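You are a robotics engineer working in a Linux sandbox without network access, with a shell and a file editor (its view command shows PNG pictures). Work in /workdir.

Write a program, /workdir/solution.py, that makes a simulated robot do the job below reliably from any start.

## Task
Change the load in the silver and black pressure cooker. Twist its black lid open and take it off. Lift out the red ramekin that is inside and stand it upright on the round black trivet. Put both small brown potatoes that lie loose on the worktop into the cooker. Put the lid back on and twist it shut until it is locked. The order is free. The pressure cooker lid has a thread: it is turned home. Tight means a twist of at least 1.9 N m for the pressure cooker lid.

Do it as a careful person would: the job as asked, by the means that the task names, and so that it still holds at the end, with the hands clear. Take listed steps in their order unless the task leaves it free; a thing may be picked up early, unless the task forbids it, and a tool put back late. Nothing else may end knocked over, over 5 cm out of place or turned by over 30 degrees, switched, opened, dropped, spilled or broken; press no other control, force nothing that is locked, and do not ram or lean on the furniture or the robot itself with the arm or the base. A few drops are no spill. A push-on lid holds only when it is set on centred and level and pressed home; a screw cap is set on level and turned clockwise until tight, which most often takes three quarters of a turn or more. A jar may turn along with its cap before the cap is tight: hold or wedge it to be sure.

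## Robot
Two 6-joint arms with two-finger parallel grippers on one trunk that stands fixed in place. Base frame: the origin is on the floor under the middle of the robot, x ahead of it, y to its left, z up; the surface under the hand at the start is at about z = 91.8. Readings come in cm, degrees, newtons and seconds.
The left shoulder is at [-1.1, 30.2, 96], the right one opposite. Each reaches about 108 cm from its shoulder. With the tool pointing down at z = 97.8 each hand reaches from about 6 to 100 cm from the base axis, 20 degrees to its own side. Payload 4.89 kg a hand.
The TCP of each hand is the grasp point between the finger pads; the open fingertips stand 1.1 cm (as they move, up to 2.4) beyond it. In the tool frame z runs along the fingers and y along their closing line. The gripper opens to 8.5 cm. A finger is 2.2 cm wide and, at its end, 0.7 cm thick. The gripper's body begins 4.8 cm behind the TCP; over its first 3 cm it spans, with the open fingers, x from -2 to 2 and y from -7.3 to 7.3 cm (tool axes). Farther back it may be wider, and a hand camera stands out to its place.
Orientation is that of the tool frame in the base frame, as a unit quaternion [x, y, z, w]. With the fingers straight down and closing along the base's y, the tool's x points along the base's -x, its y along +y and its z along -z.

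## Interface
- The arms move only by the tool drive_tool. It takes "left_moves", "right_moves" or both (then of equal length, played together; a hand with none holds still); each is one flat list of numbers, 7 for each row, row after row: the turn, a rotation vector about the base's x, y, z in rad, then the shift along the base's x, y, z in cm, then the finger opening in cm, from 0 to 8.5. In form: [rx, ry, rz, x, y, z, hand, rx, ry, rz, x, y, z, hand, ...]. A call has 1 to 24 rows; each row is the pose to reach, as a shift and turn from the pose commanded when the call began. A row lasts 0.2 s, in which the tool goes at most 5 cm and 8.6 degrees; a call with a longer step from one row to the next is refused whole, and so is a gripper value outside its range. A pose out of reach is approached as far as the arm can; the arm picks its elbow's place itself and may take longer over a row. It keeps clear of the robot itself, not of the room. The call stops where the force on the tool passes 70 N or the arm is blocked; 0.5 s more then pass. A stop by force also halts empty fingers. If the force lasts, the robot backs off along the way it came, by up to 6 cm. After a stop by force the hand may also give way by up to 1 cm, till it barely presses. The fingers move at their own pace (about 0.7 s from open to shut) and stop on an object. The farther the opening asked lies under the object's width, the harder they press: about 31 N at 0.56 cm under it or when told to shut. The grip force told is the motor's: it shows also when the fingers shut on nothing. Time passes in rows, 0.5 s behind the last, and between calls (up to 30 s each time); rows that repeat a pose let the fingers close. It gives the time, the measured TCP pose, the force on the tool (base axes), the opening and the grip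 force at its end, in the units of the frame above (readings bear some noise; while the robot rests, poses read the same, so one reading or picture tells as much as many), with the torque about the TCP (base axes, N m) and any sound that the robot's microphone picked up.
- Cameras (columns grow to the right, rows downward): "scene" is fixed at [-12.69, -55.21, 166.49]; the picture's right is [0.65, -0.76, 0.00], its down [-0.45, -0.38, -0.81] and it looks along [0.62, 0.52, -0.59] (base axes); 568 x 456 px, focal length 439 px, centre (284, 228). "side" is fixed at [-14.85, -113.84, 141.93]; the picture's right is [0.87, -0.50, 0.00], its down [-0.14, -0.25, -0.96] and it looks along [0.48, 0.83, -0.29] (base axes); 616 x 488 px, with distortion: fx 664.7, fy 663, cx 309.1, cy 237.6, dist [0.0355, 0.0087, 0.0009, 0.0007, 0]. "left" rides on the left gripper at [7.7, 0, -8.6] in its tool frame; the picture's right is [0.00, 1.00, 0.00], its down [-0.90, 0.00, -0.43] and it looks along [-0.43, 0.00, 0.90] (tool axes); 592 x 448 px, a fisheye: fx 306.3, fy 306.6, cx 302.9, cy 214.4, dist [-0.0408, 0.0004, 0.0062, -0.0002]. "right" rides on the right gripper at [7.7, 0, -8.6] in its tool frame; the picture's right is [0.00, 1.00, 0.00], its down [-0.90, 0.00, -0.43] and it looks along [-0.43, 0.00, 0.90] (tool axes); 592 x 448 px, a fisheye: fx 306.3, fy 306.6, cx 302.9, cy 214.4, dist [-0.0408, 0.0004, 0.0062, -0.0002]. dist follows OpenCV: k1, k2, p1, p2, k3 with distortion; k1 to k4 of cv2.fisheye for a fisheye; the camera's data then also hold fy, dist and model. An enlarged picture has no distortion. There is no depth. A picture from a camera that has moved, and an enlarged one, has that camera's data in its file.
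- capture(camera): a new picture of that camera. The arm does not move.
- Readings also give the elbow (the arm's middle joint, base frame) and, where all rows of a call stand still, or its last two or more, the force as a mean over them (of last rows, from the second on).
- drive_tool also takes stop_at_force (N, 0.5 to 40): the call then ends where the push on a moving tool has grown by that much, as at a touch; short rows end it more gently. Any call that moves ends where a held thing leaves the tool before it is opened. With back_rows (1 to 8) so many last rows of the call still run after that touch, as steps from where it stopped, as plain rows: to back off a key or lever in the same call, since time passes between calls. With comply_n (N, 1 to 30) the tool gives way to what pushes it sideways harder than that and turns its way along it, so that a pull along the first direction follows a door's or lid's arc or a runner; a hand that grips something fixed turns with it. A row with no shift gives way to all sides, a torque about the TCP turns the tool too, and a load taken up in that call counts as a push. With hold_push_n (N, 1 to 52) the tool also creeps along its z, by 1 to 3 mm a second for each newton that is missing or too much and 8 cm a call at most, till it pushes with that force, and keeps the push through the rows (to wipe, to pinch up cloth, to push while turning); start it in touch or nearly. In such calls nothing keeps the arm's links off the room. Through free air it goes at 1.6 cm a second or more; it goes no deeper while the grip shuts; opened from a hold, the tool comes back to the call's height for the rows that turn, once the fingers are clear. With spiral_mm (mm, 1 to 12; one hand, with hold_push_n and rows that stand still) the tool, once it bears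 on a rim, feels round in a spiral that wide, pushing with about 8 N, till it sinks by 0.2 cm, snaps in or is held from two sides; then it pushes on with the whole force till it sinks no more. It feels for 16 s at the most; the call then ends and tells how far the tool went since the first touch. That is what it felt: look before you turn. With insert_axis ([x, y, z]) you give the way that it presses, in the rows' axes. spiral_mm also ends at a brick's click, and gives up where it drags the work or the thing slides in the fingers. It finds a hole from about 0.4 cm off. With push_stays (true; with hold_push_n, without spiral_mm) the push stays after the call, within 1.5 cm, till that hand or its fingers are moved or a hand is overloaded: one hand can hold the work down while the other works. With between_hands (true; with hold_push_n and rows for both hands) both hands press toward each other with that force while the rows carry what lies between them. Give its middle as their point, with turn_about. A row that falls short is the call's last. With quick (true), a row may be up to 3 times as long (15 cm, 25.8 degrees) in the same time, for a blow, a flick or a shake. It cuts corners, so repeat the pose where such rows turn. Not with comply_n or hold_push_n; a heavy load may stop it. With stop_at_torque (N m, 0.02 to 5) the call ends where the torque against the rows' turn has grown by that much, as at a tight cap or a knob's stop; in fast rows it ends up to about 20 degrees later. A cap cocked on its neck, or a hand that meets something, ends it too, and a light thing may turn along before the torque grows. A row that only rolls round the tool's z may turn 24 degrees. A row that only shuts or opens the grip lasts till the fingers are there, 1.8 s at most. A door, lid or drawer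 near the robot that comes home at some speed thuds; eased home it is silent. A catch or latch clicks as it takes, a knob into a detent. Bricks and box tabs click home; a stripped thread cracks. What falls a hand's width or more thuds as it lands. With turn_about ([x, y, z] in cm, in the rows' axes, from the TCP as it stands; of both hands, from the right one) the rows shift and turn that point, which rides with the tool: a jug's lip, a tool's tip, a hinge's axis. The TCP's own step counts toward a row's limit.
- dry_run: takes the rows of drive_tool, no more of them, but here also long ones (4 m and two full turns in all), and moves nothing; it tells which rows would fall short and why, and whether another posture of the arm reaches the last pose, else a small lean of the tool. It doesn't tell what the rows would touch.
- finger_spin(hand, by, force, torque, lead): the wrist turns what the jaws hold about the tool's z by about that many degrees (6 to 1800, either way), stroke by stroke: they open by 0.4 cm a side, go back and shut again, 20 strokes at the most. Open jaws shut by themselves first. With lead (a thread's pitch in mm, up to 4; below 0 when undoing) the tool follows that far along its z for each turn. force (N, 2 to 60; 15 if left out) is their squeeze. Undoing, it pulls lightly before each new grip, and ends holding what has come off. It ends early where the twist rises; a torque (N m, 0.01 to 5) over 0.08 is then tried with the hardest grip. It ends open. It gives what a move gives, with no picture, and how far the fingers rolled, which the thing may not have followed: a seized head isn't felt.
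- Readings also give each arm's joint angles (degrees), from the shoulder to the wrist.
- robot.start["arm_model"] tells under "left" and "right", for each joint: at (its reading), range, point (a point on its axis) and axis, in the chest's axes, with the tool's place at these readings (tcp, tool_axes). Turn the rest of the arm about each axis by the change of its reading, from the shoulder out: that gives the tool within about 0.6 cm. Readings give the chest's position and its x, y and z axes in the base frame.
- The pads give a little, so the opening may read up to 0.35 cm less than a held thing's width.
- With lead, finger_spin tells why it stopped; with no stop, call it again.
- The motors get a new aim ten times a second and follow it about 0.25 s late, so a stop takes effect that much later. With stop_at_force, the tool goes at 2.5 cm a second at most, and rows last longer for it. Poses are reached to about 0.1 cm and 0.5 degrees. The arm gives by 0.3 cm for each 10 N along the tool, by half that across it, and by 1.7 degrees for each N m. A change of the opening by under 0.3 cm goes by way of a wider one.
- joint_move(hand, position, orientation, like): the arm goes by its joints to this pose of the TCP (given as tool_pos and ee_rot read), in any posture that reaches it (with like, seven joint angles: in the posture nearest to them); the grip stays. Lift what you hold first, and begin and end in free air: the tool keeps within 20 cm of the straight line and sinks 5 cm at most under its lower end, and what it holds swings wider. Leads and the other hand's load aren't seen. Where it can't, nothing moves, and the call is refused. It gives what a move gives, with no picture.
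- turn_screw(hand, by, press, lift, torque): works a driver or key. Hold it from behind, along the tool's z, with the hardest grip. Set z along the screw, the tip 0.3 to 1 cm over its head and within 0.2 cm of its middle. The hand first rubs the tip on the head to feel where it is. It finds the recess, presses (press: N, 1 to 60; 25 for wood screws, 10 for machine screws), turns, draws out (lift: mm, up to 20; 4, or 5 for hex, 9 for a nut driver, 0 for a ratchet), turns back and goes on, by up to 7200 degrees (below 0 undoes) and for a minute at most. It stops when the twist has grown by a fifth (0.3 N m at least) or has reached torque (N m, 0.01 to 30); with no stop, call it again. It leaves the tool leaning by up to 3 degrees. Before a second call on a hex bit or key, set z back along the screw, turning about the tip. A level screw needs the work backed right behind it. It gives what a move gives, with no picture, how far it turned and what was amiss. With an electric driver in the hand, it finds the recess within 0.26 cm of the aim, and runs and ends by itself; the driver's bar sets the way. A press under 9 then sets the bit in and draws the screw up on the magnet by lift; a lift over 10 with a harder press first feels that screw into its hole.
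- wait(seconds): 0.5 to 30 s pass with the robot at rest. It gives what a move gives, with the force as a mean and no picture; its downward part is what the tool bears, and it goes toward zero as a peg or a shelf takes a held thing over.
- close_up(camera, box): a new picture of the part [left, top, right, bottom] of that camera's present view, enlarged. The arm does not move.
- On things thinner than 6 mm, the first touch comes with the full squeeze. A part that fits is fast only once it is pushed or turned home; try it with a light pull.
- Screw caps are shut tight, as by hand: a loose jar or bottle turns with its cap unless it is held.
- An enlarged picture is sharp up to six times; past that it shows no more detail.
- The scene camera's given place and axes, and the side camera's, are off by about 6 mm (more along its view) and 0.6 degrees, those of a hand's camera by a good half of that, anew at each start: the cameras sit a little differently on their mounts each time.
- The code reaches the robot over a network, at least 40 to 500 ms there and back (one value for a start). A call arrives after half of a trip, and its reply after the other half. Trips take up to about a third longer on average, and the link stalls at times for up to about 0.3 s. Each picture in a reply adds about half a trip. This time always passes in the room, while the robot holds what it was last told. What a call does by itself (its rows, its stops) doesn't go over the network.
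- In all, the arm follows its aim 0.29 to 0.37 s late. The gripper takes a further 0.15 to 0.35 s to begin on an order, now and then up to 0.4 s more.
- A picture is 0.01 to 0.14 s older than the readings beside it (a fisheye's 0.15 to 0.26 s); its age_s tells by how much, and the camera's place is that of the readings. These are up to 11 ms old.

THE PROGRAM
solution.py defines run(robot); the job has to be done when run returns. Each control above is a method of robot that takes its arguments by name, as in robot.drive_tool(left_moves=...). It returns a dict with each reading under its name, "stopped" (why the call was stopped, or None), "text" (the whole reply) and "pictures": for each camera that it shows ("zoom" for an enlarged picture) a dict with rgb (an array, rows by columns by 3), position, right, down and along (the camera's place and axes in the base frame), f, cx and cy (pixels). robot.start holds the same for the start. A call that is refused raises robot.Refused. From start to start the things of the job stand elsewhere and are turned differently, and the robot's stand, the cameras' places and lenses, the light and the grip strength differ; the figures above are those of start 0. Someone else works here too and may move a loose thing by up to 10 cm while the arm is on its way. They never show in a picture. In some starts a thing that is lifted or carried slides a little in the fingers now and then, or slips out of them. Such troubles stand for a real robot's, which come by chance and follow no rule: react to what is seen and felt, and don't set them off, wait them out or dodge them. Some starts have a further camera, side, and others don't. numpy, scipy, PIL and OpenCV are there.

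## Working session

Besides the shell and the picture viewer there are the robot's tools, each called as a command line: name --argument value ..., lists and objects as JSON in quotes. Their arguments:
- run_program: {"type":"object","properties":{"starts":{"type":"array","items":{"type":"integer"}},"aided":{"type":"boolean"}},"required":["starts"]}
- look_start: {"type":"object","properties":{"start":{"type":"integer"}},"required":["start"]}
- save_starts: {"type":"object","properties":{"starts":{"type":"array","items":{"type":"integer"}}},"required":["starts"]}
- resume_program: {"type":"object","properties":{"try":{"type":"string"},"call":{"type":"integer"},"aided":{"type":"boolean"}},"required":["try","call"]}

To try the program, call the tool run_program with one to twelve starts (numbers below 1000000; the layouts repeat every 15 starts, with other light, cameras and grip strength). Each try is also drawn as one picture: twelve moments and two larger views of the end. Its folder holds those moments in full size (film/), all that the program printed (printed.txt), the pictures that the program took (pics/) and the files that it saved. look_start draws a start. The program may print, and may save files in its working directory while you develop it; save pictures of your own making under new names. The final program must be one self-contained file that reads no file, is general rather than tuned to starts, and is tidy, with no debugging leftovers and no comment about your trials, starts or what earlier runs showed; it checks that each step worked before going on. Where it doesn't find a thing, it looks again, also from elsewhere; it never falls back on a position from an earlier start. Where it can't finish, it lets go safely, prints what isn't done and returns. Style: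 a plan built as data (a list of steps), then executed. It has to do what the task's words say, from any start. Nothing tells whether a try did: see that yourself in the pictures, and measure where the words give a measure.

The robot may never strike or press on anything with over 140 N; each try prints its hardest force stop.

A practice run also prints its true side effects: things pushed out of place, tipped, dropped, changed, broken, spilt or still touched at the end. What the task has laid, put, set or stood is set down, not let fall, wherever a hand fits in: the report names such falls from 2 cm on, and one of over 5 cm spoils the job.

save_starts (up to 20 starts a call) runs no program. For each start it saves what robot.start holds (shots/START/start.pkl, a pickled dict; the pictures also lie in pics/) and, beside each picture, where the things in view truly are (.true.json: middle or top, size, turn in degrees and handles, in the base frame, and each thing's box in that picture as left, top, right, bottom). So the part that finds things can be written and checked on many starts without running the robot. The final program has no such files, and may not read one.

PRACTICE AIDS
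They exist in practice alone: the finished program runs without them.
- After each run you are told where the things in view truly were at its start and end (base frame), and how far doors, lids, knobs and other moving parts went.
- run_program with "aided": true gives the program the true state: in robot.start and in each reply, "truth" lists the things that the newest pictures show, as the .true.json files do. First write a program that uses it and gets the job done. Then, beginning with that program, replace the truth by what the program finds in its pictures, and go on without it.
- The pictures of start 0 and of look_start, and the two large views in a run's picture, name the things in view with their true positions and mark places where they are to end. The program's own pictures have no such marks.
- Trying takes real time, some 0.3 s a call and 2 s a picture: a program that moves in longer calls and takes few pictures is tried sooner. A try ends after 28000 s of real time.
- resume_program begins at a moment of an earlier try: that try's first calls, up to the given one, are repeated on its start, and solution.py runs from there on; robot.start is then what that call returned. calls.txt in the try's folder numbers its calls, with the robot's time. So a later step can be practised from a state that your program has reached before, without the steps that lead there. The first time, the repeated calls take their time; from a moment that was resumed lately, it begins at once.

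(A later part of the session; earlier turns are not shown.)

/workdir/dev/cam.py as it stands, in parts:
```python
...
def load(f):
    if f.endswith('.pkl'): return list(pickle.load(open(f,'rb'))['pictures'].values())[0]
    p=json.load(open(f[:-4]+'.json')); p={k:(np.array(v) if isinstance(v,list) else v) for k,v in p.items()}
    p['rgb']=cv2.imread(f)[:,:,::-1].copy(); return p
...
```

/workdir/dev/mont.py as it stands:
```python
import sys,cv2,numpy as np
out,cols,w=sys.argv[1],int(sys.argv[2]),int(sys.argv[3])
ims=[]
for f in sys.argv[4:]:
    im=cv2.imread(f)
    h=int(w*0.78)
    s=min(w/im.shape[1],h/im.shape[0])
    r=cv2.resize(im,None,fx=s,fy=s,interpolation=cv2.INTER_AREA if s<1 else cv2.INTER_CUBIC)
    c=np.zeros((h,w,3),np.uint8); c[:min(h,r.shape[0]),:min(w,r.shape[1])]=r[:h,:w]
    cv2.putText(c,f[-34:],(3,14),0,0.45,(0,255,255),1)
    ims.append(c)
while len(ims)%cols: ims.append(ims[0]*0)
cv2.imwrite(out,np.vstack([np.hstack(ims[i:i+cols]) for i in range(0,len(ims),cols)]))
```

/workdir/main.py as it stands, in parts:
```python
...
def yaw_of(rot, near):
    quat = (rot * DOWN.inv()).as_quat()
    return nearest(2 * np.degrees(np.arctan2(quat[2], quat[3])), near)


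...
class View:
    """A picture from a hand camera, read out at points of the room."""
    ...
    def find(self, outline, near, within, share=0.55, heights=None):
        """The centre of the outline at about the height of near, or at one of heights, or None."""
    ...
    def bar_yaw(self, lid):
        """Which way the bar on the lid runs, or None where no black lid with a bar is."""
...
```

run_program --starts '[150,151,152,153,154,155,156,157,158,159,160,161]'

```text
start 150: the program ran to its end; ended at 471 s after 205 calls; force stops 0; side effects: none; picture: runs/027_start150/film.png
truly, at the start (base frame, cm): pressure cooker middle [60.0, 0.0, 100.0], turned -90.0 degrees; trivet top [44.7, 35.5, 93.6], turned -172.0 degrees; potato middle [56.1, -44.2, 93.5], turned -10.0 degrees; potato middle [49.9, -34.3, 93.9], turned 61.0 degrees; pressure cooker lid middle [60.0, 0.0, 111.9], turned -90.0 degrees; cooker cook key middle [49.0, 2.3, 96.2], slid to -0.0 (shut 0.0, open 0.2); cooker off key middle [49.0, -2.3, 96.2], slid to -0.0 (shut 0.0, open 0.2); trivet middle [44.7, 35.5, 92.7], turned -172.0 degrees
truly, at the end (base frame, cm): pressure cooker middle [60.0, 0.0, 100.0], turned -90.0 degrees; ramekin middle [44.7, 35.2, 95.9], turned -41.0 degrees; trivet top [44.7, 35.5, 93.6], turned -172.0 degrees; potato middle [59.9, -4.2, 96.5], turned -117.0 degrees; potato middle [60.2, 4.7, 96.9], turned 93.0 degrees; trivet middle [44.7, 35.5, 92.7], turned -172.0 degrees; pressure cooker lid middle [60.0, 0.0, 111.9], turned -90.0 degrees; pressure cooker cord middle [63.9, -23.9, 94.7]; cooker off key middle [49.0, -2.2, 96.2], slid to -0.0 (shut 0.0, open 0.2); cooker cook key middle [49.0, 2.3, 96.2], slid to -0.0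 (shut 0.0, open 0.2)
truly, parts that move: cooker cook key slides from 0 (shut) to 2 (open) mm: -0 at the start, -0 to -0 on the way, -0 at the end; cooker off key slides from 0 (shut) to 2 (open) mm: -0 at the start, -0 to -0 on the way, -0 at the end; linen drawer slides from 0 (shut) to 400 (open) mm: 0 at the start, 0 to 0 on the way, 0 at the end; corn starch box flap turns from 0 (shut) to 170 (open) degrees: 100 at the start, 100 to 100 on the way, 100 at the end; cutlery drawer slides from 0 (shut) to 400 (open) mm: 0 at the start, 0 to 0 on the way, 0 at the end; utensil drawer slides from 0 (shut) to 400 (open) mm: 0 at the start, 0 to 0 on the way, 0 at the end; end drawer slides from 0 (shut) to 400 (open) mm: 0 at the start, 0 to 0 on the way, 0 at the end
Done: the ramekin is on the trivet and both potatoes are in the locked cooker.

start 151: the program ran to its end; ended at 460 s after 201 calls; force stops 0; side effects: none; picture: runs/027_start151/film.png
truly, at the start (base frame, cm): pressure cooker middle [65.0, 5.0, 100.0], turned -90.0 degrees; trivet top [53.9, 35.9, 93.6], turned 77.0 degrees; potato middle [63.1, -18.3, 93.5], turned -14.0 degrees; potato middle [52.2, -18.8, 93.9], turned -5.0 degrees; pressure cooker lid middle [65.0, 5.0, 111.9], turned -90.0 degrees; cooker cook key middle [54.0, 7.3, 96.2], slid to -0.0 (shut 0.0, open 0.2); trivet middle [53.9, 35.9, 92.7], turned 77.0 degrees; cooker off key middle [54.0, 2.7, 96.2], slid to -0.0 (shut 0.0, open 0.2)
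truly, at the end (base frame, cm): pressure cooker middle [65.0, 5.0, 100.0], turned -90.0 degrees; ramekin middle [53.8, 35.7, 95.9], turned -42.0 degrees; trivet top [53.9, 35.9, 93.6], turned 77.0 degrees; potato middle [64.9, 0.6, 96.5], turned -94.0 degrees; potato middle [65.1, 9.7, 96.9], turned 96.0 degrees; trivet middle [53.9, 35.9, 92.7], turned 77.0 degrees; pressure cooker lid middle [65.0, 5.0, 111.9], turned -90.0 degrees; cooker cook key middle [54.0, 7.3, 96.2], slid to -0.0 (shut 0.0, open 0.2)
truly, parts that move: cooker cook key slides from 0 (shut) to 2 (open) mm: -0 at the start, -0 to -0 on the way, -0 at the end; cooker off key slides from 0 (shut) to 2 (open) mm: -0 at the start, -0 to -0 on the way, -0 at the end; linen drawer slides from 0 (shut) to 400 (open) mm: 0 at the start, 0 to 0 on the way, 0 at the end; corn starch box flap turns from 0 (shut) to 170 (open) degrees: 100 at the start, 100 to 100 on the way, 100 at the end; cutlery drawer slides from 0 (shut) to 400 (open) mm: 0 at the start, 0 to 0 on the way, 0 at the end; utensil drawer slides from 0 (shut) to 400 (open) mm: 0 at the start, 0 to 0 on the way, 0 at the end; end drawer slides from 0 (shut) to 400 (open) mm: 0 at the start, 0 to 0 on the way, 0 at the end
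Done: the ramekin is on the trivet and both potatoes are in the locked cooker.

start 152: the program ran to its end; ended at 478 s after 212 calls; force stops 0; side effects: none; picture: runs/027_start152/film.png
truly, at the start (base frame, cm): pressure cooker middle [65.0, 0.0, 100.0], turned -90.0 degrees; trivet top [54.0, 34.4, 93.6], turned 62.0 degrees; potato middle [54.7, -19.8, 93.5], turned -18.0 degrees; potato middle [45.6, -32.6, 93.9], turned -55.0 degrees; pressure cooker lid middle [65.0, 0.0, 111.9], turned -90.0 degrees; cooker off key middle [54.0, -2.3, 96.2], slid to -0.0 (shut 0.0, open 0.2); cooker cook key middle [54.0, 2.3, 96.2], slid to -0.0 (shut 0.0, open 0.2); pressure cooker cord middle [69.0, -23.9, 94.7]
truly, at the end (base frame, cm): pressure cooker middle [64.9, 0.0, 100.0], turned -90.0 degrees; ramekin middle [54.0, 34.3, 95.9], turned -16.0 degrees; trivet top [54.0, 34.4, 93.6], turned 62.0 degrees; potato middle [65.1, 4.3, 96.5], turned 65.0 degrees; potato middle [64.7, -4.2, 96.9], turned 126.0 degrees; trivet middle [54.0, 34.4, 92.7], turned 62.0 degrees; pressure cooker lid middle [64.9, 0.0, 111.9], turned -89.0 degrees
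truly, parts that move: cooker off key slides from 0 (shut) to 2 (open) mm: -0 at the start, -0 to -0 on the way, -0 at the end; cooker cook key slides from 0 (shut) to 2 (open) mm: -0 at the start, -0 to -0 on the way, -0 at the end; linen drawer slides from 0 (shut) to 400 (open) mm: 0 at the start, 0 to 0 on the way, 0 at the end; corn starch box flap turns from 0 (shut) to 170 (open) degrees: 100 at the start, 100 to 100 on the way, 100 at the end; cutlery drawer slides from 0 (shut) to 400 (open) mm: 0 at the start, 0 to 0 on the way, 0 at the end; end drawer slides from 0 (shut) to 400 (open) mm: 0 at the start, 0 to 0 on the way, 0 at the end
Done: the ramekin is on the trivet and both potatoes are in the locked cooker.

start 153: the program ran to its end; ended at 490 s after 238 calls; force stops 0; side effects: none; picture: runs/027_start153/film.png
truly, at the start (base frame, cm): pressure cooker middle [60.0, -5.0, 100.0], turned -90.0 degrees; trivet top [45.1, 44.1, 93.6], turned -103.0 degrees; potato middle [59.0, -29.9, 93.5], turned 115.0 degrees; potato middle [54.9, -51.2, 93.9], turned -115.0 degrees; pressure cooker lid middle [60.0, -5.0, 111.9], turned -90.0 degrees; cooker cook key middle [49.0, -2.7, 96.2], slid to -0.0 (shut 0.0, open 0.2); cooker off key middle [49.0, -7.3, 96.2], slid to -0.0 (shut 0.0, open 0.2)
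truly, at the end (base frame, cm): pressure cooker middle [60.0, -5.0, 100.0], turned -90.0 degrees; ramekin middle [45.0, 43.8, 95.9], turned -48.0 degrees; trivet top [45.1, 44.1, 93.6], turned -103.0 degrees; potato middle [60.1, -9.3, 96.5], turned -105.0 degrees; potato middle [60.0, -0.8, 96.9], turned -84.0 degrees; pressure cooker lid middle [60.0, -5.0, 111.9], turned -89.0 degrees; trivet middle [45.1, 44.1, 92.7], turned -103.0 degrees; cooker off key middle [49.0, -7.2, 96.2], slid to -0.0 (shut 0.0, open 0.2); pressure cooker cord middle [64.0, -29.0, 94.7]; cooker cook key middle [49.0, -2.7, 96.2], slid to -0.0 (shut 0.0, open 0.2)
truly, parts that move: cooker cook key slides from 0 (shut) to 2 (open) mm: -0 at the start, -0 to -0 on the way, -0 at the end; cooker off key slides from 0 (shut) to 2 (open) mm: -0 at the start, -0 to -0 on the way, -0 at the end; linen drawer slides from 0 (shut) to 400 (open) mm: 0 at the start, 0 to 0 on the way, 0 at the end; corn starch box flap turns from 0 (shut) to 170 (open) degrees: 100 at the start, 100 to 100 on the way, 100 at the end; baking soda box flap turns from 0 (shut) to 170 (open) degrees: 84 at the start, 84 to 84 on the way, 84 at the end; utensil drawer slides from 0 (shut) to 400 (open) mm: 0 at the start, 0 to 0 on the way, 0 at the end; cutlery drawer slides from 0 (shut) to 400 (open) mm: 0 at the start, 0 to 0 on the way, 0 at the end; end drawer slides from 0 (shut) to 400 (open) mm: 0 at the start, 0 to 0 on the way, 0 at the end
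Trying to twist the lid open and lay it aside: the lid slipped out of the fingers.
Done: the ramekin is on the trivet and both potatoes are in the locked cooker.

start 154: the program ran to its end; ended at 548 s after 262 calls; force stops 0; side effects: none; picture: runs/027_start154/film.png
truly, at the start (base frame, cm): pressure cooker middle [60.0, 0.0, 100.0], turned -90.0 degrees; trivet top [49.8, 36.4, 93.6], turned 97.0 degrees; potato middle [41.5, -21.5, 93.5], turned -88.0 degrees; potato middle [43.8, -36.6, 93.9], turned 38.0 degrees; pressure cooker lid middle [60.0, 0.0, 111.9], turned -90.0 degrees; cooker cook key middle [49.0, 2.3, 96.2], slid to -0.0 (shut 0.0, open 0.2); cooker off key middle [49.0, -2.3, 96.2], slid to -0.0 (shut 0.0, open 0.2)
truly, at the end (base frame, cm): pressure cooker middle [60.0, 0.0, 100.0], turned -90.0 degrees; ramekin middle [49.7, 36.0, 95.9], turned -50.0 degrees; trivet top [49.8, 36.4, 93.6], turned 97.0 degrees; potato middle [59.9, 4.3, 96.5], turned -104.0 degrees; potato middle [60.3, -4.7, 96.9], turned -76.0 degrees; trivet middle [49.8, 36.4, 92.7], turned 97.0 degrees; pressure cooker lid middle [60.0, 0.0, 111.9], turned -90.0 degrees; pressure cooker cord middle [64.0, -23.9, 94.7]; cooker cook key middle [49.0, 2.3, 96.2], slid to -0.0 (shut 0.0, open 0.2); cooker off key middle [49.0, -2.2, 96.2], slid to -0.0 (shut 0.0, open 0.2)
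truly, parts that move: cooker cook key slides from 0 (shut) to 2 (open) mm: -0 at the start, -0 to -0 on the way, -0 at the end; cooker off key slides from 0 (shut) to 2 (open) mm: -0 at the start, -0 to -0 on the way, -0 at the end; linen drawer slides from 0 (shut) to 400 (open) mm: 0 at the start, 0 to 0 on the way, 0 at the end; corn starch box flap turns from 0 (shut) to 170 (open) degrees: 100 at the start, 100 to 100 on the way, 100 at the end; cutlery drawer slides from 0 (shut) to 400 (open) mm: 0 at the start, 0 to 0 on the way, 0 at the end; utensil drawer slides from 0 (shut) to 400 (open) mm: 0 at the start, 0 to 0 on the way, 0 at the end; end drawer slides from 0 (shut) to 400 (open) mm: 0 at the start, 0 to 0 on the way, 0 at the end
Trying to twist the lid open and lay it aside: the lid slid in the fingers.
Trying to put the lid on and twist it tight: the lid slipped out of the fingers.
Done: the ramekin is on the trivet and both potatoes are in the locked cooker.

start 155: the program ran to its end; ended at 497 s after 225 calls; force stops 0; side effects: none; picture: runs/027_start155/film.png
truly, at the start (base frame, cm): pressure cooker middle [60.0, -5.0, 100.0], turned -90.0 degrees; trivet top [45.9, 21.6, 93.6], turned -4.0 degrees; potato middle [58.1, -27.0, 93.5], turned -117.0 degrees; potato middle [40.8, -47.8, 93.9], turned -63.0 degrees; pressure cooker lid middle [60.0, -5.0, 111.9], turned -90.0 degrees; cooker cook key middle [49.0, -2.7, 96.2], slid to -0.0 (shut 0.0, open 0.2); cooker off key middle [49.0, -7.3, 96.2], slid to -0.0 (shut 0.0, open 0.2); trivet middle [45.9, 21.6, 92.7], turned -4.0 degrees; pressure cooker cord middle [64.0, -28.9, 94.7]; pressure cooker plug middle [67.0, -32.0, 92.9], turned -90.0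 degrees
truly, at the end (base frame, cm): pressure cooker middle [60.0, -5.0, 100.0], turned -90.0 degrees; ramekin middle [46.2, 21.6, 95.9], turned -165.0 degrees; trivet top [45.9, 21.6, 93.6], turned -4.0 degrees; potato middle [60.1, -0.6, 96.5], turned -111.0 degrees; potato middle [60.0, -9.3, 96.9], turned 118.0 degrees; trivet middle [45.9, 21.6, 92.7], turned -4.0 degrees; pressure cooker lid middle [60.0, -5.0, 111.9], turned -89.0 degrees; cooker off key middle [49.0, -7.2, 96.2], slid to -0.0 (shut 0.0, open 0.2); pressure cooker cord middle [64.0, -28.9, 94.7]; cooker cook key middle [49.0, -2.7, 96.2], slid to -0.0 (shut 0.0, open 0.2)
truly, parts that move: cooker cook key slides from 0 (shut) to 2 (open) mm: -0 at the start, -0 to -0 on the way, -0 at the end; cooker off key slides from 0 (shut) to 2 (open) mm: -0 at the start, -0 to -0 on the way, -0 at the end; linen drawer slides from 0 (shut) to 400 (open) mm: 0 at the start, 0 to 0 on the way, 0 at the end; corn starch box flap turns from 0 (shut) to 170 (open) degrees: 100 at the start, 100 to 100 on the way, 100 at the end; cutlery drawer slides from 0 (shut) to 400 (open) mm: 0 at the start, 0 to 0 on the way, 0 at the end; utensil drawer slides from 0 (shut) to 400 (open) mm: 0 at the start, 0 to 0 on the way, 0 at the end; end drawer slides from 0 (shut) to 400 (open) mm: 0 at the start, 0 to 0 on the way, 0 at the end
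Trying to stand the ramekin on the trivet: the ramekin slipped out of the fingers.
Done: the ramekin is on the trivet and both potatoes are in the locked cooker.

start 156: the program ran to its end; ended at 500 s after 230 calls; force stops 0; side effects: none; picture: runs/027_start156/film.png
truly, at the start (base frame, cm): pressure cooker middle [65.0, 0.0, 100.0], turned -90.0 degrees; trivet top [50.8, 24.7, 93.6], turned 116.0 degrees; potato middle [57.6, -39.7, 93.5], turned 163.0 degrees; potato middle [69.8, -20.0, 93.9], turned -107.0 degrees; pressure cooker lid middle [65.0, 0.0, 111.9], turned -90.0 degrees; cooker cook key middle [54.0, 2.3, 96.2], slid to -0.0 (shut 0.0, open 0.2); cooker off key middle [54.0, -2.3, 96.2], slid to -0.0 (shut 0.0, open 0.2); trivet middle [50.8, 24.7, 92.7], turned 116.0 degrees
truly, at the end (base frame, cm): pressure cooker middle [65.0, 0.0, 100.0], turned -90.0 degrees; ramekin middle [50.7, 24.4, 95.9], turned -36.0 degrees; trivet top [50.8, 24.7, 93.6], turned 116.0 degrees; potato middle [65.0, 4.5, 96.5], turned -120.0 degrees; potato middle [64.8, -4.4, 96.9], turned 121.0 degrees; trivet middle [50.8, 24.7, 92.7], turned 116.0 degrees; pressure cooker lid middle [65.0, 0.0, 111.9], turned -89.0 degrees
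truly, parts that move: cooker cook key slides from 0 (shut) to 2 (open) mm: -0 at the start, -0 to -0 on the way, -0 at the end; cooker off key slides from 0 (shut) to 2 (open) mm: -0 at the start, -0 to -0 on the way, -0 at the end; linen drawer slides from 0 (shut) to 400 (open) mm: 0 at the start, 0 to 0 on the way, 0 at the end; corn starch box flap turns from 0 (shut) to 170 (open) degrees: 100 at the start, 100 to 100 on the way, 100 at the end; cutlery drawer slides from 0 (shut) to 400 (open) mm: 0 at the start, 0 to 0 on the way, 0 at the end; utensil drawer slides from 0 (shut) to 400 (open) mm: 0 at the start, 0 to 0 on the way, 0 at the end; end drawer slides from 0 (shut) to 400 (open) mm: 0 at the start, 0 to 0 on the way, 0 at the end
Trying to twist the lid open and lay it aside: the lid slipped out of the fingers.
Done: the ramekin is on the trivet and both potatoes are in the locked cooker.

start 157: the program ran to its end; ended at 581 s after 230 calls; force stops 0; side effects: none; picture: runs/027_start157/film.png
truly, at the start (base frame, cm): pressure cooker middle [70.0, 0.0, 100.0], turned -90.0 degrees; trivet top [53.1, 45.0, 93.6], turned -95.0 degrees; potato middle [78.1, -16.5, 93.9], turned 76.0 degrees; potato middle [65.3, -24.9, 93.9], turned -146.0 degrees; pressure cooker lid middle [70.0, 0.0, 111.9], turned -90.0 degrees; cooker cook key middle [59.0, 2.3, 96.2], slid to -0.0 (shut 0.0, open 0.2); cooker off key middle [59.0, -2.3, 96.2], slid to -0.0 (shut 0.0, open 0.2); trivet middle [53.1, 45.0, 92.7], turned -95.0 degrees
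truly, at the end (base frame, cm): pressure cooker middle [70.0, 0.0, 100.0], turned -91.0 degrees; ramekin middle [52.9, 44.7, 95.9], turned -44.0 degrees; trivet top [53.1, 45.0, 93.6], turned -95.0 degrees; potato middle [70.3, -4.3, 96.5], turned -115.0 degrees; potato middle [70.0, 4.2, 96.9], turned -89.0 degrees; trivet middle [53.1, 45.0, 92.7], turned -95.0 degrees
truly, parts that move: cooker cook key slides from 0 (shut) to 2 (open) mm: -0 at the start, -0 to -0 on the way, -0 at the end; cooker off key slides from 0 (shut) to 2 (open) mm: -0 at the start, -0 to -0 on the way, -0 at the end; linen drawer slides from 0 (shut) to 400 (open) mm: 0 at the start, 0 to 0 on the way, 0 at the end; corn starch box flap turns from 0 (shut) to 170 (open) degrees: 100 at the start, 100 to 100 on the way, 100 at the end; baking soda box flap turns from 0 (shut) to 170 (open) degrees: 84 at the start, 84 to 84 on the way, 84 at the end; cutlery drawer slides from 0 (shut) to 400 (open) mm: 0 at the start, 0 to 0 on the way, 0 at the end; utensil drawer slides from 0 (shut) to 400 (open) mm: 0 at the start, 0 to 0 on the way, 0 at the end; end drawer slides from 0 (shut) to 400 (open) mm: 0 at the start, 0 to 0 on the way, 0 at the end
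Done: the ramekin is on the trivet and both potatoes are in the locked cooker.

start 158: the program ran to its end; ended at 451 s after 205 calls; force stops 0; side effects: none; picture: runs/027_start158/film.png
truly, at the start (base frame, cm): pressure cooker middle [65.0, 5.0, 100.0], turned -90.0 degrees; trivet top [50.7, 31.9, 93.6], turned -7.0 degrees; potato middle [60.7, -21.5, 93.5], turned -78.0 degrees; potato middle [50.3, -14.1, 93.9], turned -18.0 degrees; pressure cooker lid middle [65.0, 5.0, 111.9], turned -90.0 degrees; cooker cook key middle [54.0, 7.3, 96.2], slid to -0.0 (shut 0.0, open 0.2); trivet middle [50.7, 31.9, 92.7], turned -7.0 degrees; cooker off key middle [54.0, 2.7, 96.2], slid to -0.0 (shut 0.0, open 0.2)
truly, at the end (base frame, cm): pressure cooker middle [65.0, 5.0, 100.0], turned -90.0 degrees; ramekin middle [50.7, 31.3, 95.9], turned -39.0 degrees; trivet top [50.7, 31.9, 93.6], turned -6.0 degrees; potato middle [65.2, 0.6, 96.5], turned 81.0 degrees; potato middle [64.9, 9.8, 96.9], turned 100.0 degrees; trivet middle [50.7, 31.9, 92.7], turned -6.0 degrees; pressure cooker lid middle [65.0, 5.0, 111.9], turned -90.0 degrees; cooker cook key middle [54.0, 7.4, 96.2], slid to -0.0 (shut 0.0, open 0.2)
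truly, parts that move: cooker cook key slides from 0 (shut) to 2 (open) mm: -0 at the start, -0 to -0 on the way, -0 at the end; cooker off key slides from 0 (shut) to 2 (open) mm: -0 at the start, -0 to -0 on the way, -0 at the end; linen drawer slides from 0 (shut) to 400 (open) mm: 0 at the start, 0 to 0 on the way, 0 at the end; corn starch box flap turns from 0 (shut) to 170 (open) degrees: 100 at the start, 100 to 100 on the way, 100 at the end; cutlery drawer slides from 0 (shut) to 400 (open) mm: 0 at the start, 0 to 0 on the way, 0 at the end; end drawer slides from 0 (shut) to 400 (open) mm: 0 at the start, 0 to 0 on the way, 0 at the end
Done: the ramekin is on the trivet and both potatoes are in the locked cooker.

start 159: the program ran to its end; ended at 469 s after 207 calls; force stops 0; side effects: none; picture: runs/027_start159/film.png
truly, at the start (base frame, cm): pressure cooker middle [60.0, 5.0, 100.0], turned -90.0 degrees; trivet top [47.6, 45.2, 93.6], turned -47.0 degrees; potato middle [39.7, -10.7, 93.5], turned 169.0 degrees; potato middle [52.4, -52.5, 93.9], turned 121.0 degrees; pressure cooker lid middle [60.0, 5.0, 111.9], turned -90.0 degrees; pressure cooker cord middle [64.0, -18.9, 94.7]; cooker off key middle [49.0, 2.7, 96.2], slid to -0.0 (shut 0.0, open 0.2); cooker cook key middle [49.0, 7.3, 96.2], slid to -0.0 (shut 0.0, open 0.2); pressure cooker plug middle [67.0, -22.0, 92.9], turned -90.0 degrees
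truly, at the end (base frame, cm): pressure cooker middle [60.0, 5.0, 100.0], turned -91.0 degrees; ramekin middle [47.3, 45.0, 95.9], turned -46.0 degrees; trivet top [47.6, 45.2, 93.6], turned -47.0 degrees; potato middle [60.2, 9.5, 96.5], turned -113.0 degrees; potato middle [60.2, 0.1, 96.9], turned -76.0 degrees; pressure cooker lid middle [60.0, 5.0, 111.9], turned -90.0 degrees; trivet middle [47.6, 45.2, 92.7], turned -47.0 degrees; cooker cook key middle [49.1, 7.4, 96.2], slid to -0.0 (shut 0.0, open 0.2); cooker off key middle [49.0, 2.9, 96.2], slid to -0.0 (shut 0.0, open 0.2); pressure cooker cord middle [63.9, -18.9, 94.7]
truly, parts that move: cooker off key slides from 0 (shut) to 2 (open) mm: -0 at the start, -0 to -0 on the way, -0 at the end; cooker cook key slides from 0 (shut) to 2 (open) mm: -0 at the start, -0 to -0 on the way, -0 at the end; linen drawer slides from 0 (shut) to 400 (open) mm: 0 at the start, 0 to 0 on the way, 0 at the end; corn starch box flap turns from 0 (shut) to 170 (open) degrees: 100 at the start, 100 to 100 on the way, 100 at the end; baking soda box flap turns from 0 (shut) to 170 (open) degrees: 84 at the start, 84 to 84 on the way, 84 at the end; cutlery drawer slides from 0 (shut) to 400 (open) mm: 0 at the start, 0 to 0 on the way, 0 at the end; utensil drawer slides from 0 (shut) to 400 (open) mm: 0 at the start, 0 to 0 on the way, 0 at the end; end drawer slides from 0 (shut) to 400 (open) mm: 0 at the start, 0 to 0 on the way, 0 at the end
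Done: the ramekin is on the trivet and both potatoes are in the locked cooker.

start 160: the program ran to its end; ended at 452 s after 206 calls; force stops 0; side effects: none; picture: runs/027_start160/film.png
truly, at the start (base frame, cm): pressure cooker middle [65.0, 5.0, 100.0], turned -90.0 degrees; trivet top [51.3, 37.2, 93.6], turned -44.0 degrees; potato middle [45.7, 1.2, 93.5], turned 8.0 degrees; potato middle [45.2, -53.0, 93.9], turned -151.0 degrees; pressure cooker lid middle [65.0, 5.0, 111.9], turned -90.0 degrees; cooker cook key middle [54.0, 7.3, 96.2], slid to -0.0 (shut 0.0, open 0.2); trivet middle [51.3, 37.2, 92.7], turned -44.0 degrees; cooker off key middle [54.0, 2.7, 96.2], slid to -0.0 (shut 0.0, open 0.2)
truly, at the end (base frame, cm): pressure cooker middle [65.0, 5.0, 100.0], turned -90.0 degrees; ramekin middle [51.3, 36.9, 95.9], turned -42.0 degrees; trivet top [51.3, 37.2, 93.6], turned -44.0 degrees; potato middle [64.9, 0.6, 96.5], turned -110.0 degrees; potato middle [65.2, 9.2, 96.9], turned -96.0 degrees; trivet middle [51.3, 37.2, 92.7], turned -44.0 degrees; pressure cooker lid middle [65.0, 5.0, 111.9], turned -89.0 degrees; cooker cook key middle [54.0, 7.3, 96.2], slid to -0.0 (shut 0.0, open 0.2)
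truly, parts that move: cooker cook key slides from 0 (shut) to 2 (open) mm: -0 at the start, -0 to -0 on the way, -0 at the end; cooker off key slides from 0 (shut) to 2 (open) mm: -0 at the start, -0 to -0 on the way, -0 at the end; linen drawer slides from 0 (shut) to 400 (open) mm: 0 at the start, 0 to 0 on the way, 0 at the end; corn starch box flap turns from 0 (shut) to 170 (open) degrees: 100 at the start, 100 to 100 on the way, 100 at the end; cutlery drawer slides from 0 (shut) to 400 (open) mm: 0 at the start, 0 to 0 on the way, 0 at the end; end drawer slides from 0 (shut) to 400 (open) mm: 0 at the start, 0 to 0 on the way, 0 at the end
Done: the ramekin is on the trivet and both potatoes are in the locked cooker.

start 161: the program ran to its end; ended at 466 s after 210 calls; force stops 0; side effects: none; picture: runs/027_start161/film.png
truly, at the start (base frame, cm): pressure cooker middle [60.0, 0.0, 100.0], turned -90.0 degrees; trivet top [47.2, 34.9, 93.6], turned -123.0 degrees; potato middle [43.3, -45.2, 93.5], turned -79.0 degrees; potato middle [55.3, -31.7, 93.9], turned -26.0 degrees; pressure cooker lid middle [60.0, 0.0, 111.9], turned -90.0 degrees; cooker off key middle [49.0, -2.3, 96.2], slid to -0.0 (shut 0.0, open 0.2); pressure cooker cord middle [64.0, -23.9, 94.7]; cooker cook key middle [49.0, 2.3, 96.2], slid to -0.0 (shut 0.0, open 0.2); pressure cooker plug middle [67.0, -27.0, 92.9], turned -90.0 degrees
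truly, at the end (base frame, cm): pressure cooker middle [60.0, 0.0, 100.0], turned -90.0 degrees; ramekin middle [47.1, 34.4, 95.9], turned -43.0 degrees; trivet top [47.2, 34.9, 93.6], turned -123.0 degrees; potato middle [59.9, 4.6, 96.5], turned -91.0 degrees; potato middle [60.0, -4.1, 96.9], turned 116.0 degrees; trivet middle [47.2, 34.9, 92.7], turned -123.0 degrees; pressure cooker lid middle [60.0, 0.0, 111.9], turned -89.0 degrees; pressure cooker cord middle [64.0, -23.9, 94.7]; cooker cook key middle [49.0, 2.3, 96.2], slid to -0.0 (shut 0.0, open 0.2); cooker off key middle [49.0, -2.2, 96.2], slid to -0.0 (shut 0.0, open 0.2)
truly, parts that move: cooker off key slides from 0 (shut) to 2 (open) mm: -0 at the start, -0 to -0 on the way, -0 at the end; cooker cook key slides from 0 (shut) to 2 (open) mm: -0 at the start, -0 to -0 on the way, -0 at the end; linen drawer slides from 0 (shut) to 400 (open) mm: 0 at the start, 0 to 0 on the way, 0 at the end; corn starch box flap turns from 0 (shut) to 170 (open) degrees: 100 at the start, 100 to 100 on the way, 100 at the end; cutlery drawer slides from 0 (shut) to 400 (open) mm: 0 at the start, 0 to 0 on the way, 0 at the end; utensil drawer slides from 0 (shut) to 400 (open) mm: 0 at the start, 0 to 0 on the way, 0 at the end; end drawer slides from 0 (shut) to 400 (open) mm: 0 at the start, 0 to 0 on the way, 0 at the end
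Done: the ramekin is on the trivet and both potatoes are in the locked cooker.
```

View /workdir/runs/027_start157/film.png

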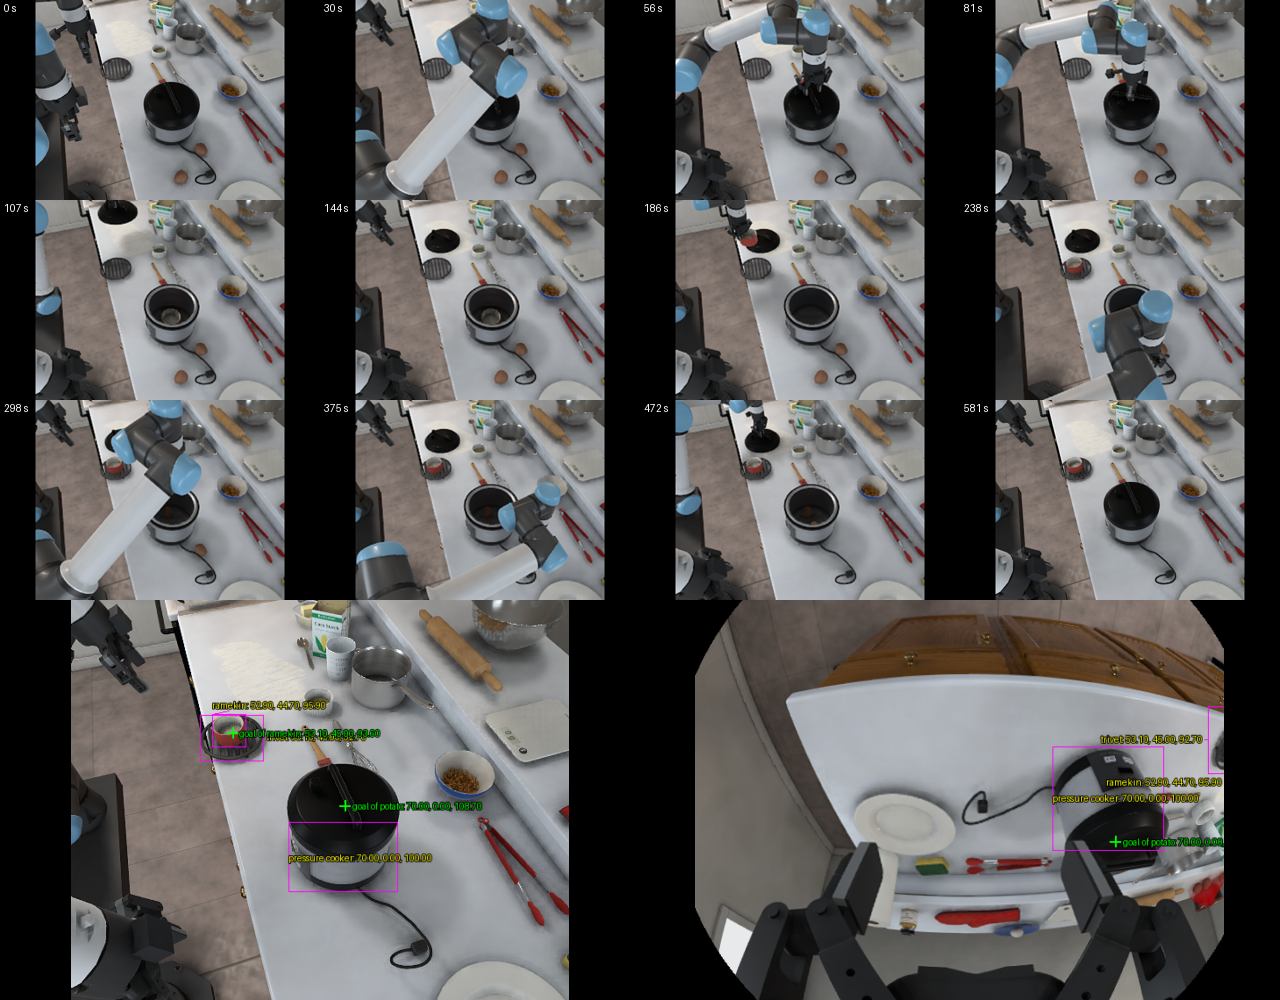

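```bash
cd /workdir && ls runs/027_start157 runs/027_start157/film; ls runs/027_start157/pics | tail -12; tail -28 runs/027_start157/calls.txt | cut -c1-260
```

```text
runs/027_start157:
calls.txt
film
film.png
pics
printed.txt
solution.py

runs/027_start157/film:
00_0s.png
01_30s.png
02_56s.png
03_81s.png
04_107s.png
05_144s.png
06_186s.png
07_238s.png
08_298s.png
09_375s.png
10_472s.png
11_581s.png
230_left.json
230_left.png
234_left.json
234_left.png
239_left.json
239_left.png
269_left.json
269_left.png
271_left.json
271_left.png
272_left.json
272_left.png
203 519.8 s drive_tool
204 521.3 s drive_tool
205 523.1 s drive_tool
206 524.5 s drive_tool
207 526.3 s drive_tool
208 528.1 s drive_tool
209 530.1 s drive_tool
210 532.2 s drive_tool
211 534.3 s drive_tool
212 536.2 s drive_tool
213 538.7 s drive_tool
214 541.3 s drive_tool
215 544.0 s drive_tool
216 546.7 s drive_tool
217 549.3 s drive_tool
218 553.1 s drive_tool
219 555.1 s drive_tool
220 557.1 s drive_tool
221 559.1 s drive_tool
222 561.8 s drive_tool
223 564.2 s drive_tool
224 568.6 s drive_tool
225 570.6 s drive_tool
226 571.1 s capture
227 576.4 s drive_tool
228 576.8 s capture
229 577.5 s capture
230 581.0 s drive_tool
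```

```bash
cd /workdir && ls runs/027_start157/pics | head -24 | tr '\n' ' '; cat > /tmp/m.py <<'E'
import json, glob, sys, numpy as np
sys.path.insert(0,'/workdir')
from PIL import Image
import solution as S
from scipy.spatial.transform import Rotation
cam=np.array([[0,1,0],[-0.9,0,-0.43],[-0.43,0,0.9]]); cam/=np.linalg.norm(cam,axis=1)[:,None]
fs=sorted(glob.glob('/workdir/runs/027_start157/pics/*_left.json'))
for f in fs[1:7]+fs[-3:-2]:
    p=json.load(open(f)); p['rgb']=np.array(Image.open(f[:-4]+'png'))[...,:3]
    A=np.array([p[k] for k in('right','down','along')])
    rot=Rotation.from_matrix(A.T@cam); pos=np.array(p['position'])-rot.apply([7.7,0,-8.6])
    v=S.View(p,pos,rot,8.5,np.zeros(3))
    c=v.find(S.LID,np.array([70,0,109.9]),6,0.35)
    print(f[-13:],np.round(pos,1),round(S.yaw_of(rot,0)),None if c is None else (np.round(c,2),v.bar_yaw(c)))
E
./py /tmp/m.py; cmp solution.py runs/027_start157/solution.py && cmp solution.py main.py && echo same; cat runs/027_start*/printed.txt | sort | uniq -c
```

```text
000_left.json 000_left.png 000_right.json 000_right.png 000_scene.json 000_scene.png 000_side.json 000_side.png 004_left.json 004_left.png 006_left.json 006_left.png 010_left.json 010_left.png 014_right.json 014_right.png 019_right.json 019_right.png 022_left.json 022_left.png 025_left.json 025_left.png 029_left.json 029_left.png 004_left.json [ 43.9   0.3 128.9] 0 None
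006_left.json [ 69.    1.8 126. ] 20 (array([ 69.28,  -0.15, 110.21]), np.float64(90.0))
010_left.json [ 66.9  -2.  125.9] -100 (array([ 70.02,   0.75, 110.22]), np.float64(90.0))
022_left.json [ 37.9  30.2 128.9] 0 None
025_left.json [ 69.3  -0.9 126. ] -53 (array([ 69.51,   0.64, 110.15]), np.float64(90.0))
029_left.json [7.000e+01 1.000e-01 1.188e+02] -90 (array([ 69.99,   0.66, 110.34]), np.float64(90.0))
269_left.json [ 69.4  -0.6 126.2] -53 (array([ 69.49,   0.69, 110.17]), np.float64(90.0))
same
     12 Done: the ramekin is on the trivet and both potatoes are in the locked cooker.
      1 Trying to put the lid on and twist it tight: the lid slipped out of the fingers.
      1 Trying to stand the ramekin on the trivet: the ramekin slipped out of the fingers.
      1 Trying to twist the lid open and lay it aside: the lid slid in the fingers.
      2 Trying to twist the lid open and lay it aside: the lid slipped out of the fingers.
```

```bash
cd /workdir && ./py dev/mont.py /tmp/ends.png 4 380 $(for s in $(seq 150 161); do ls runs/027_start$s/film/11_*; done)
```

```text
(no output)
```

View /tmp/ends.png

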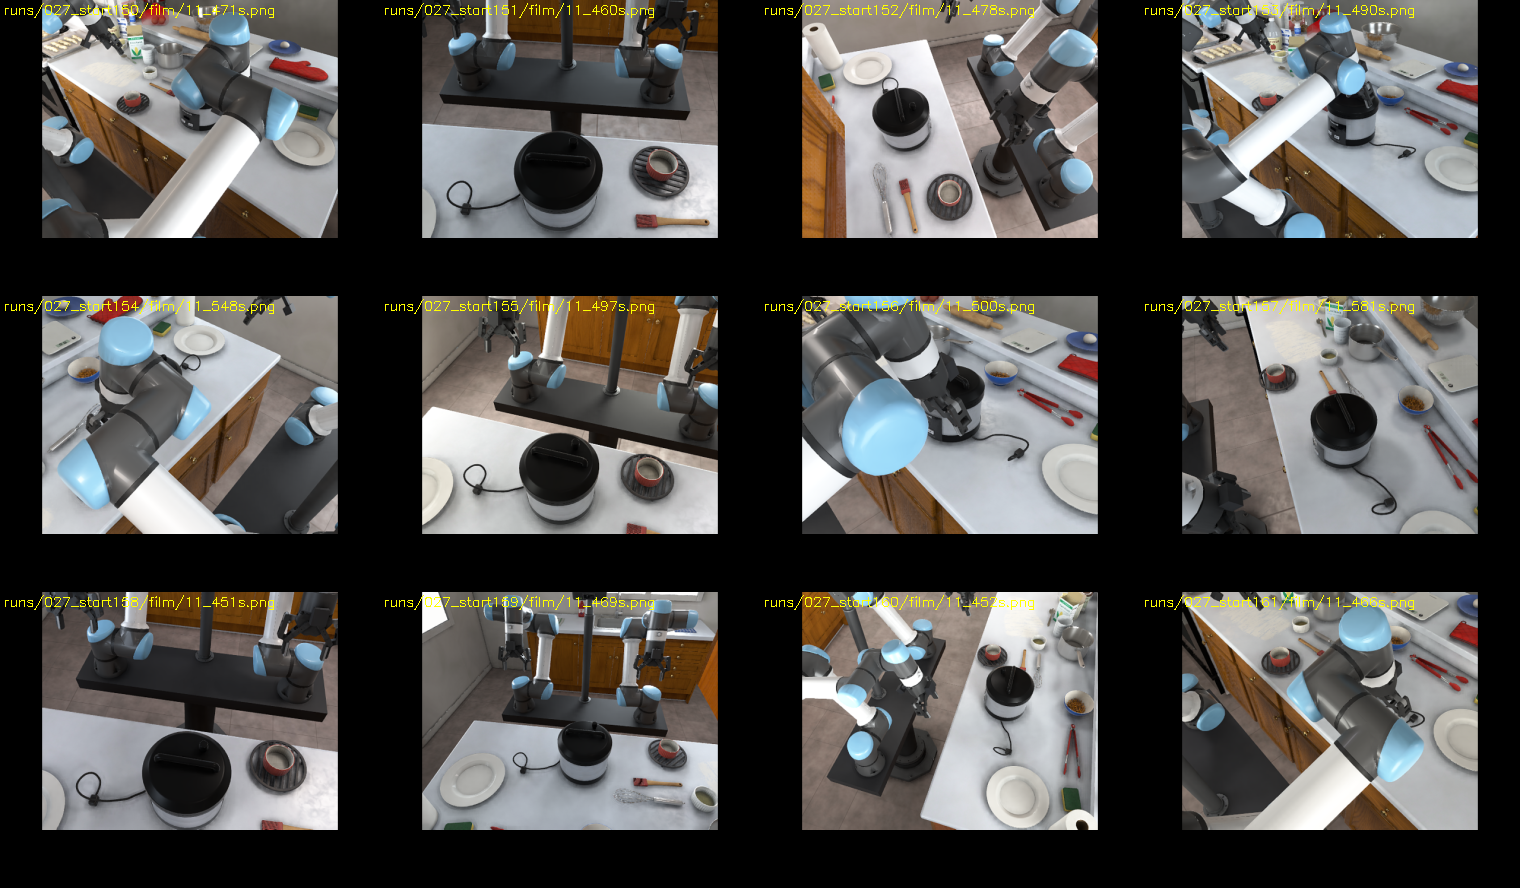

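```bash
cd /workdir; for s in 153 154 156 155; do echo "## $s"; ls runs/027_start$s/film | tr '\n' ' '; echo; done; ./py dev/mont.py /tmp/slips.png 6 260 $(for s in 153 156; do ls runs/027_start$s/film/0[1-6]_*; done) $(ls runs/027_start155/film/0[3-8]_*) $(ls runs/027_start154/film/* | tail -6)
```

```text
## 153
00_0s.png 01_29s.png 02_55s.png 03_78s.png 04_104s.png 05_130s.png 06_165s.png 07_209s.png 08_267s.png 09_336s.png 10_417s.png 11_490s.png 
## 154
00_0s.png 01_31s.png 02_57s.png 03_81s.png 04_106s.png 05_133s.png 06_183s.png 07_232s.png 08_290s.png 09_363s.png 10_455s.png 11_548s.png 
## 156
00_0s.png 01_31s.png 02_58s.png 03_77s.png 04_102s.png 05_132s.png 06_167s.png 07_215s.png 08_271s.png 09_323s.png 10_408s.png 11_500s.png 
## 155
00_0s.png 01_30s.png 02_56s.png 03_75s.png 04_100s.png 05_132s.png 06_172s.png 07_221s.png 08_277s.png 09_328s.png 10_408s.png 11_497s.png 
```

View /tmp/slips.png

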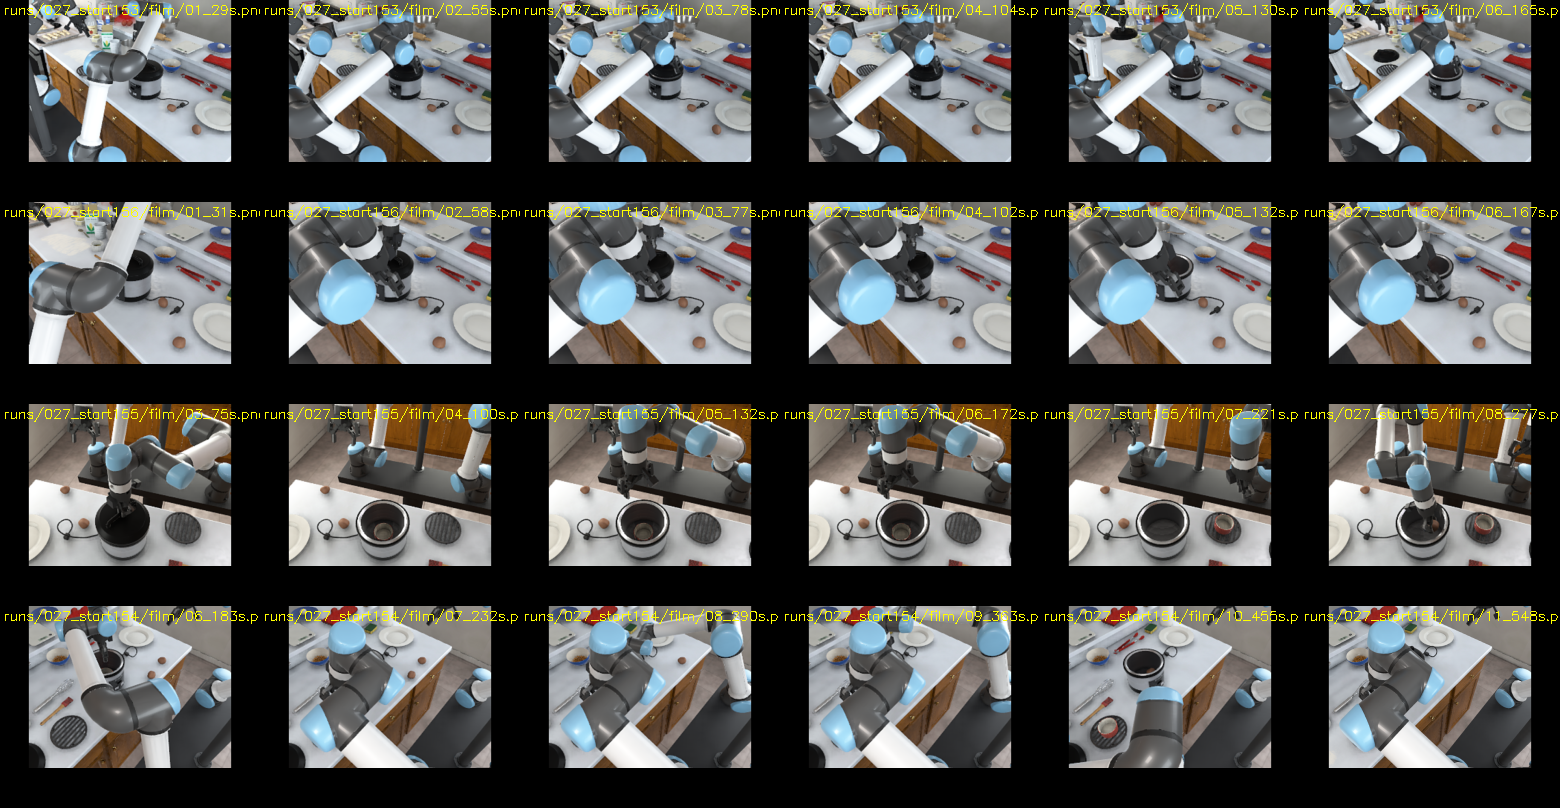

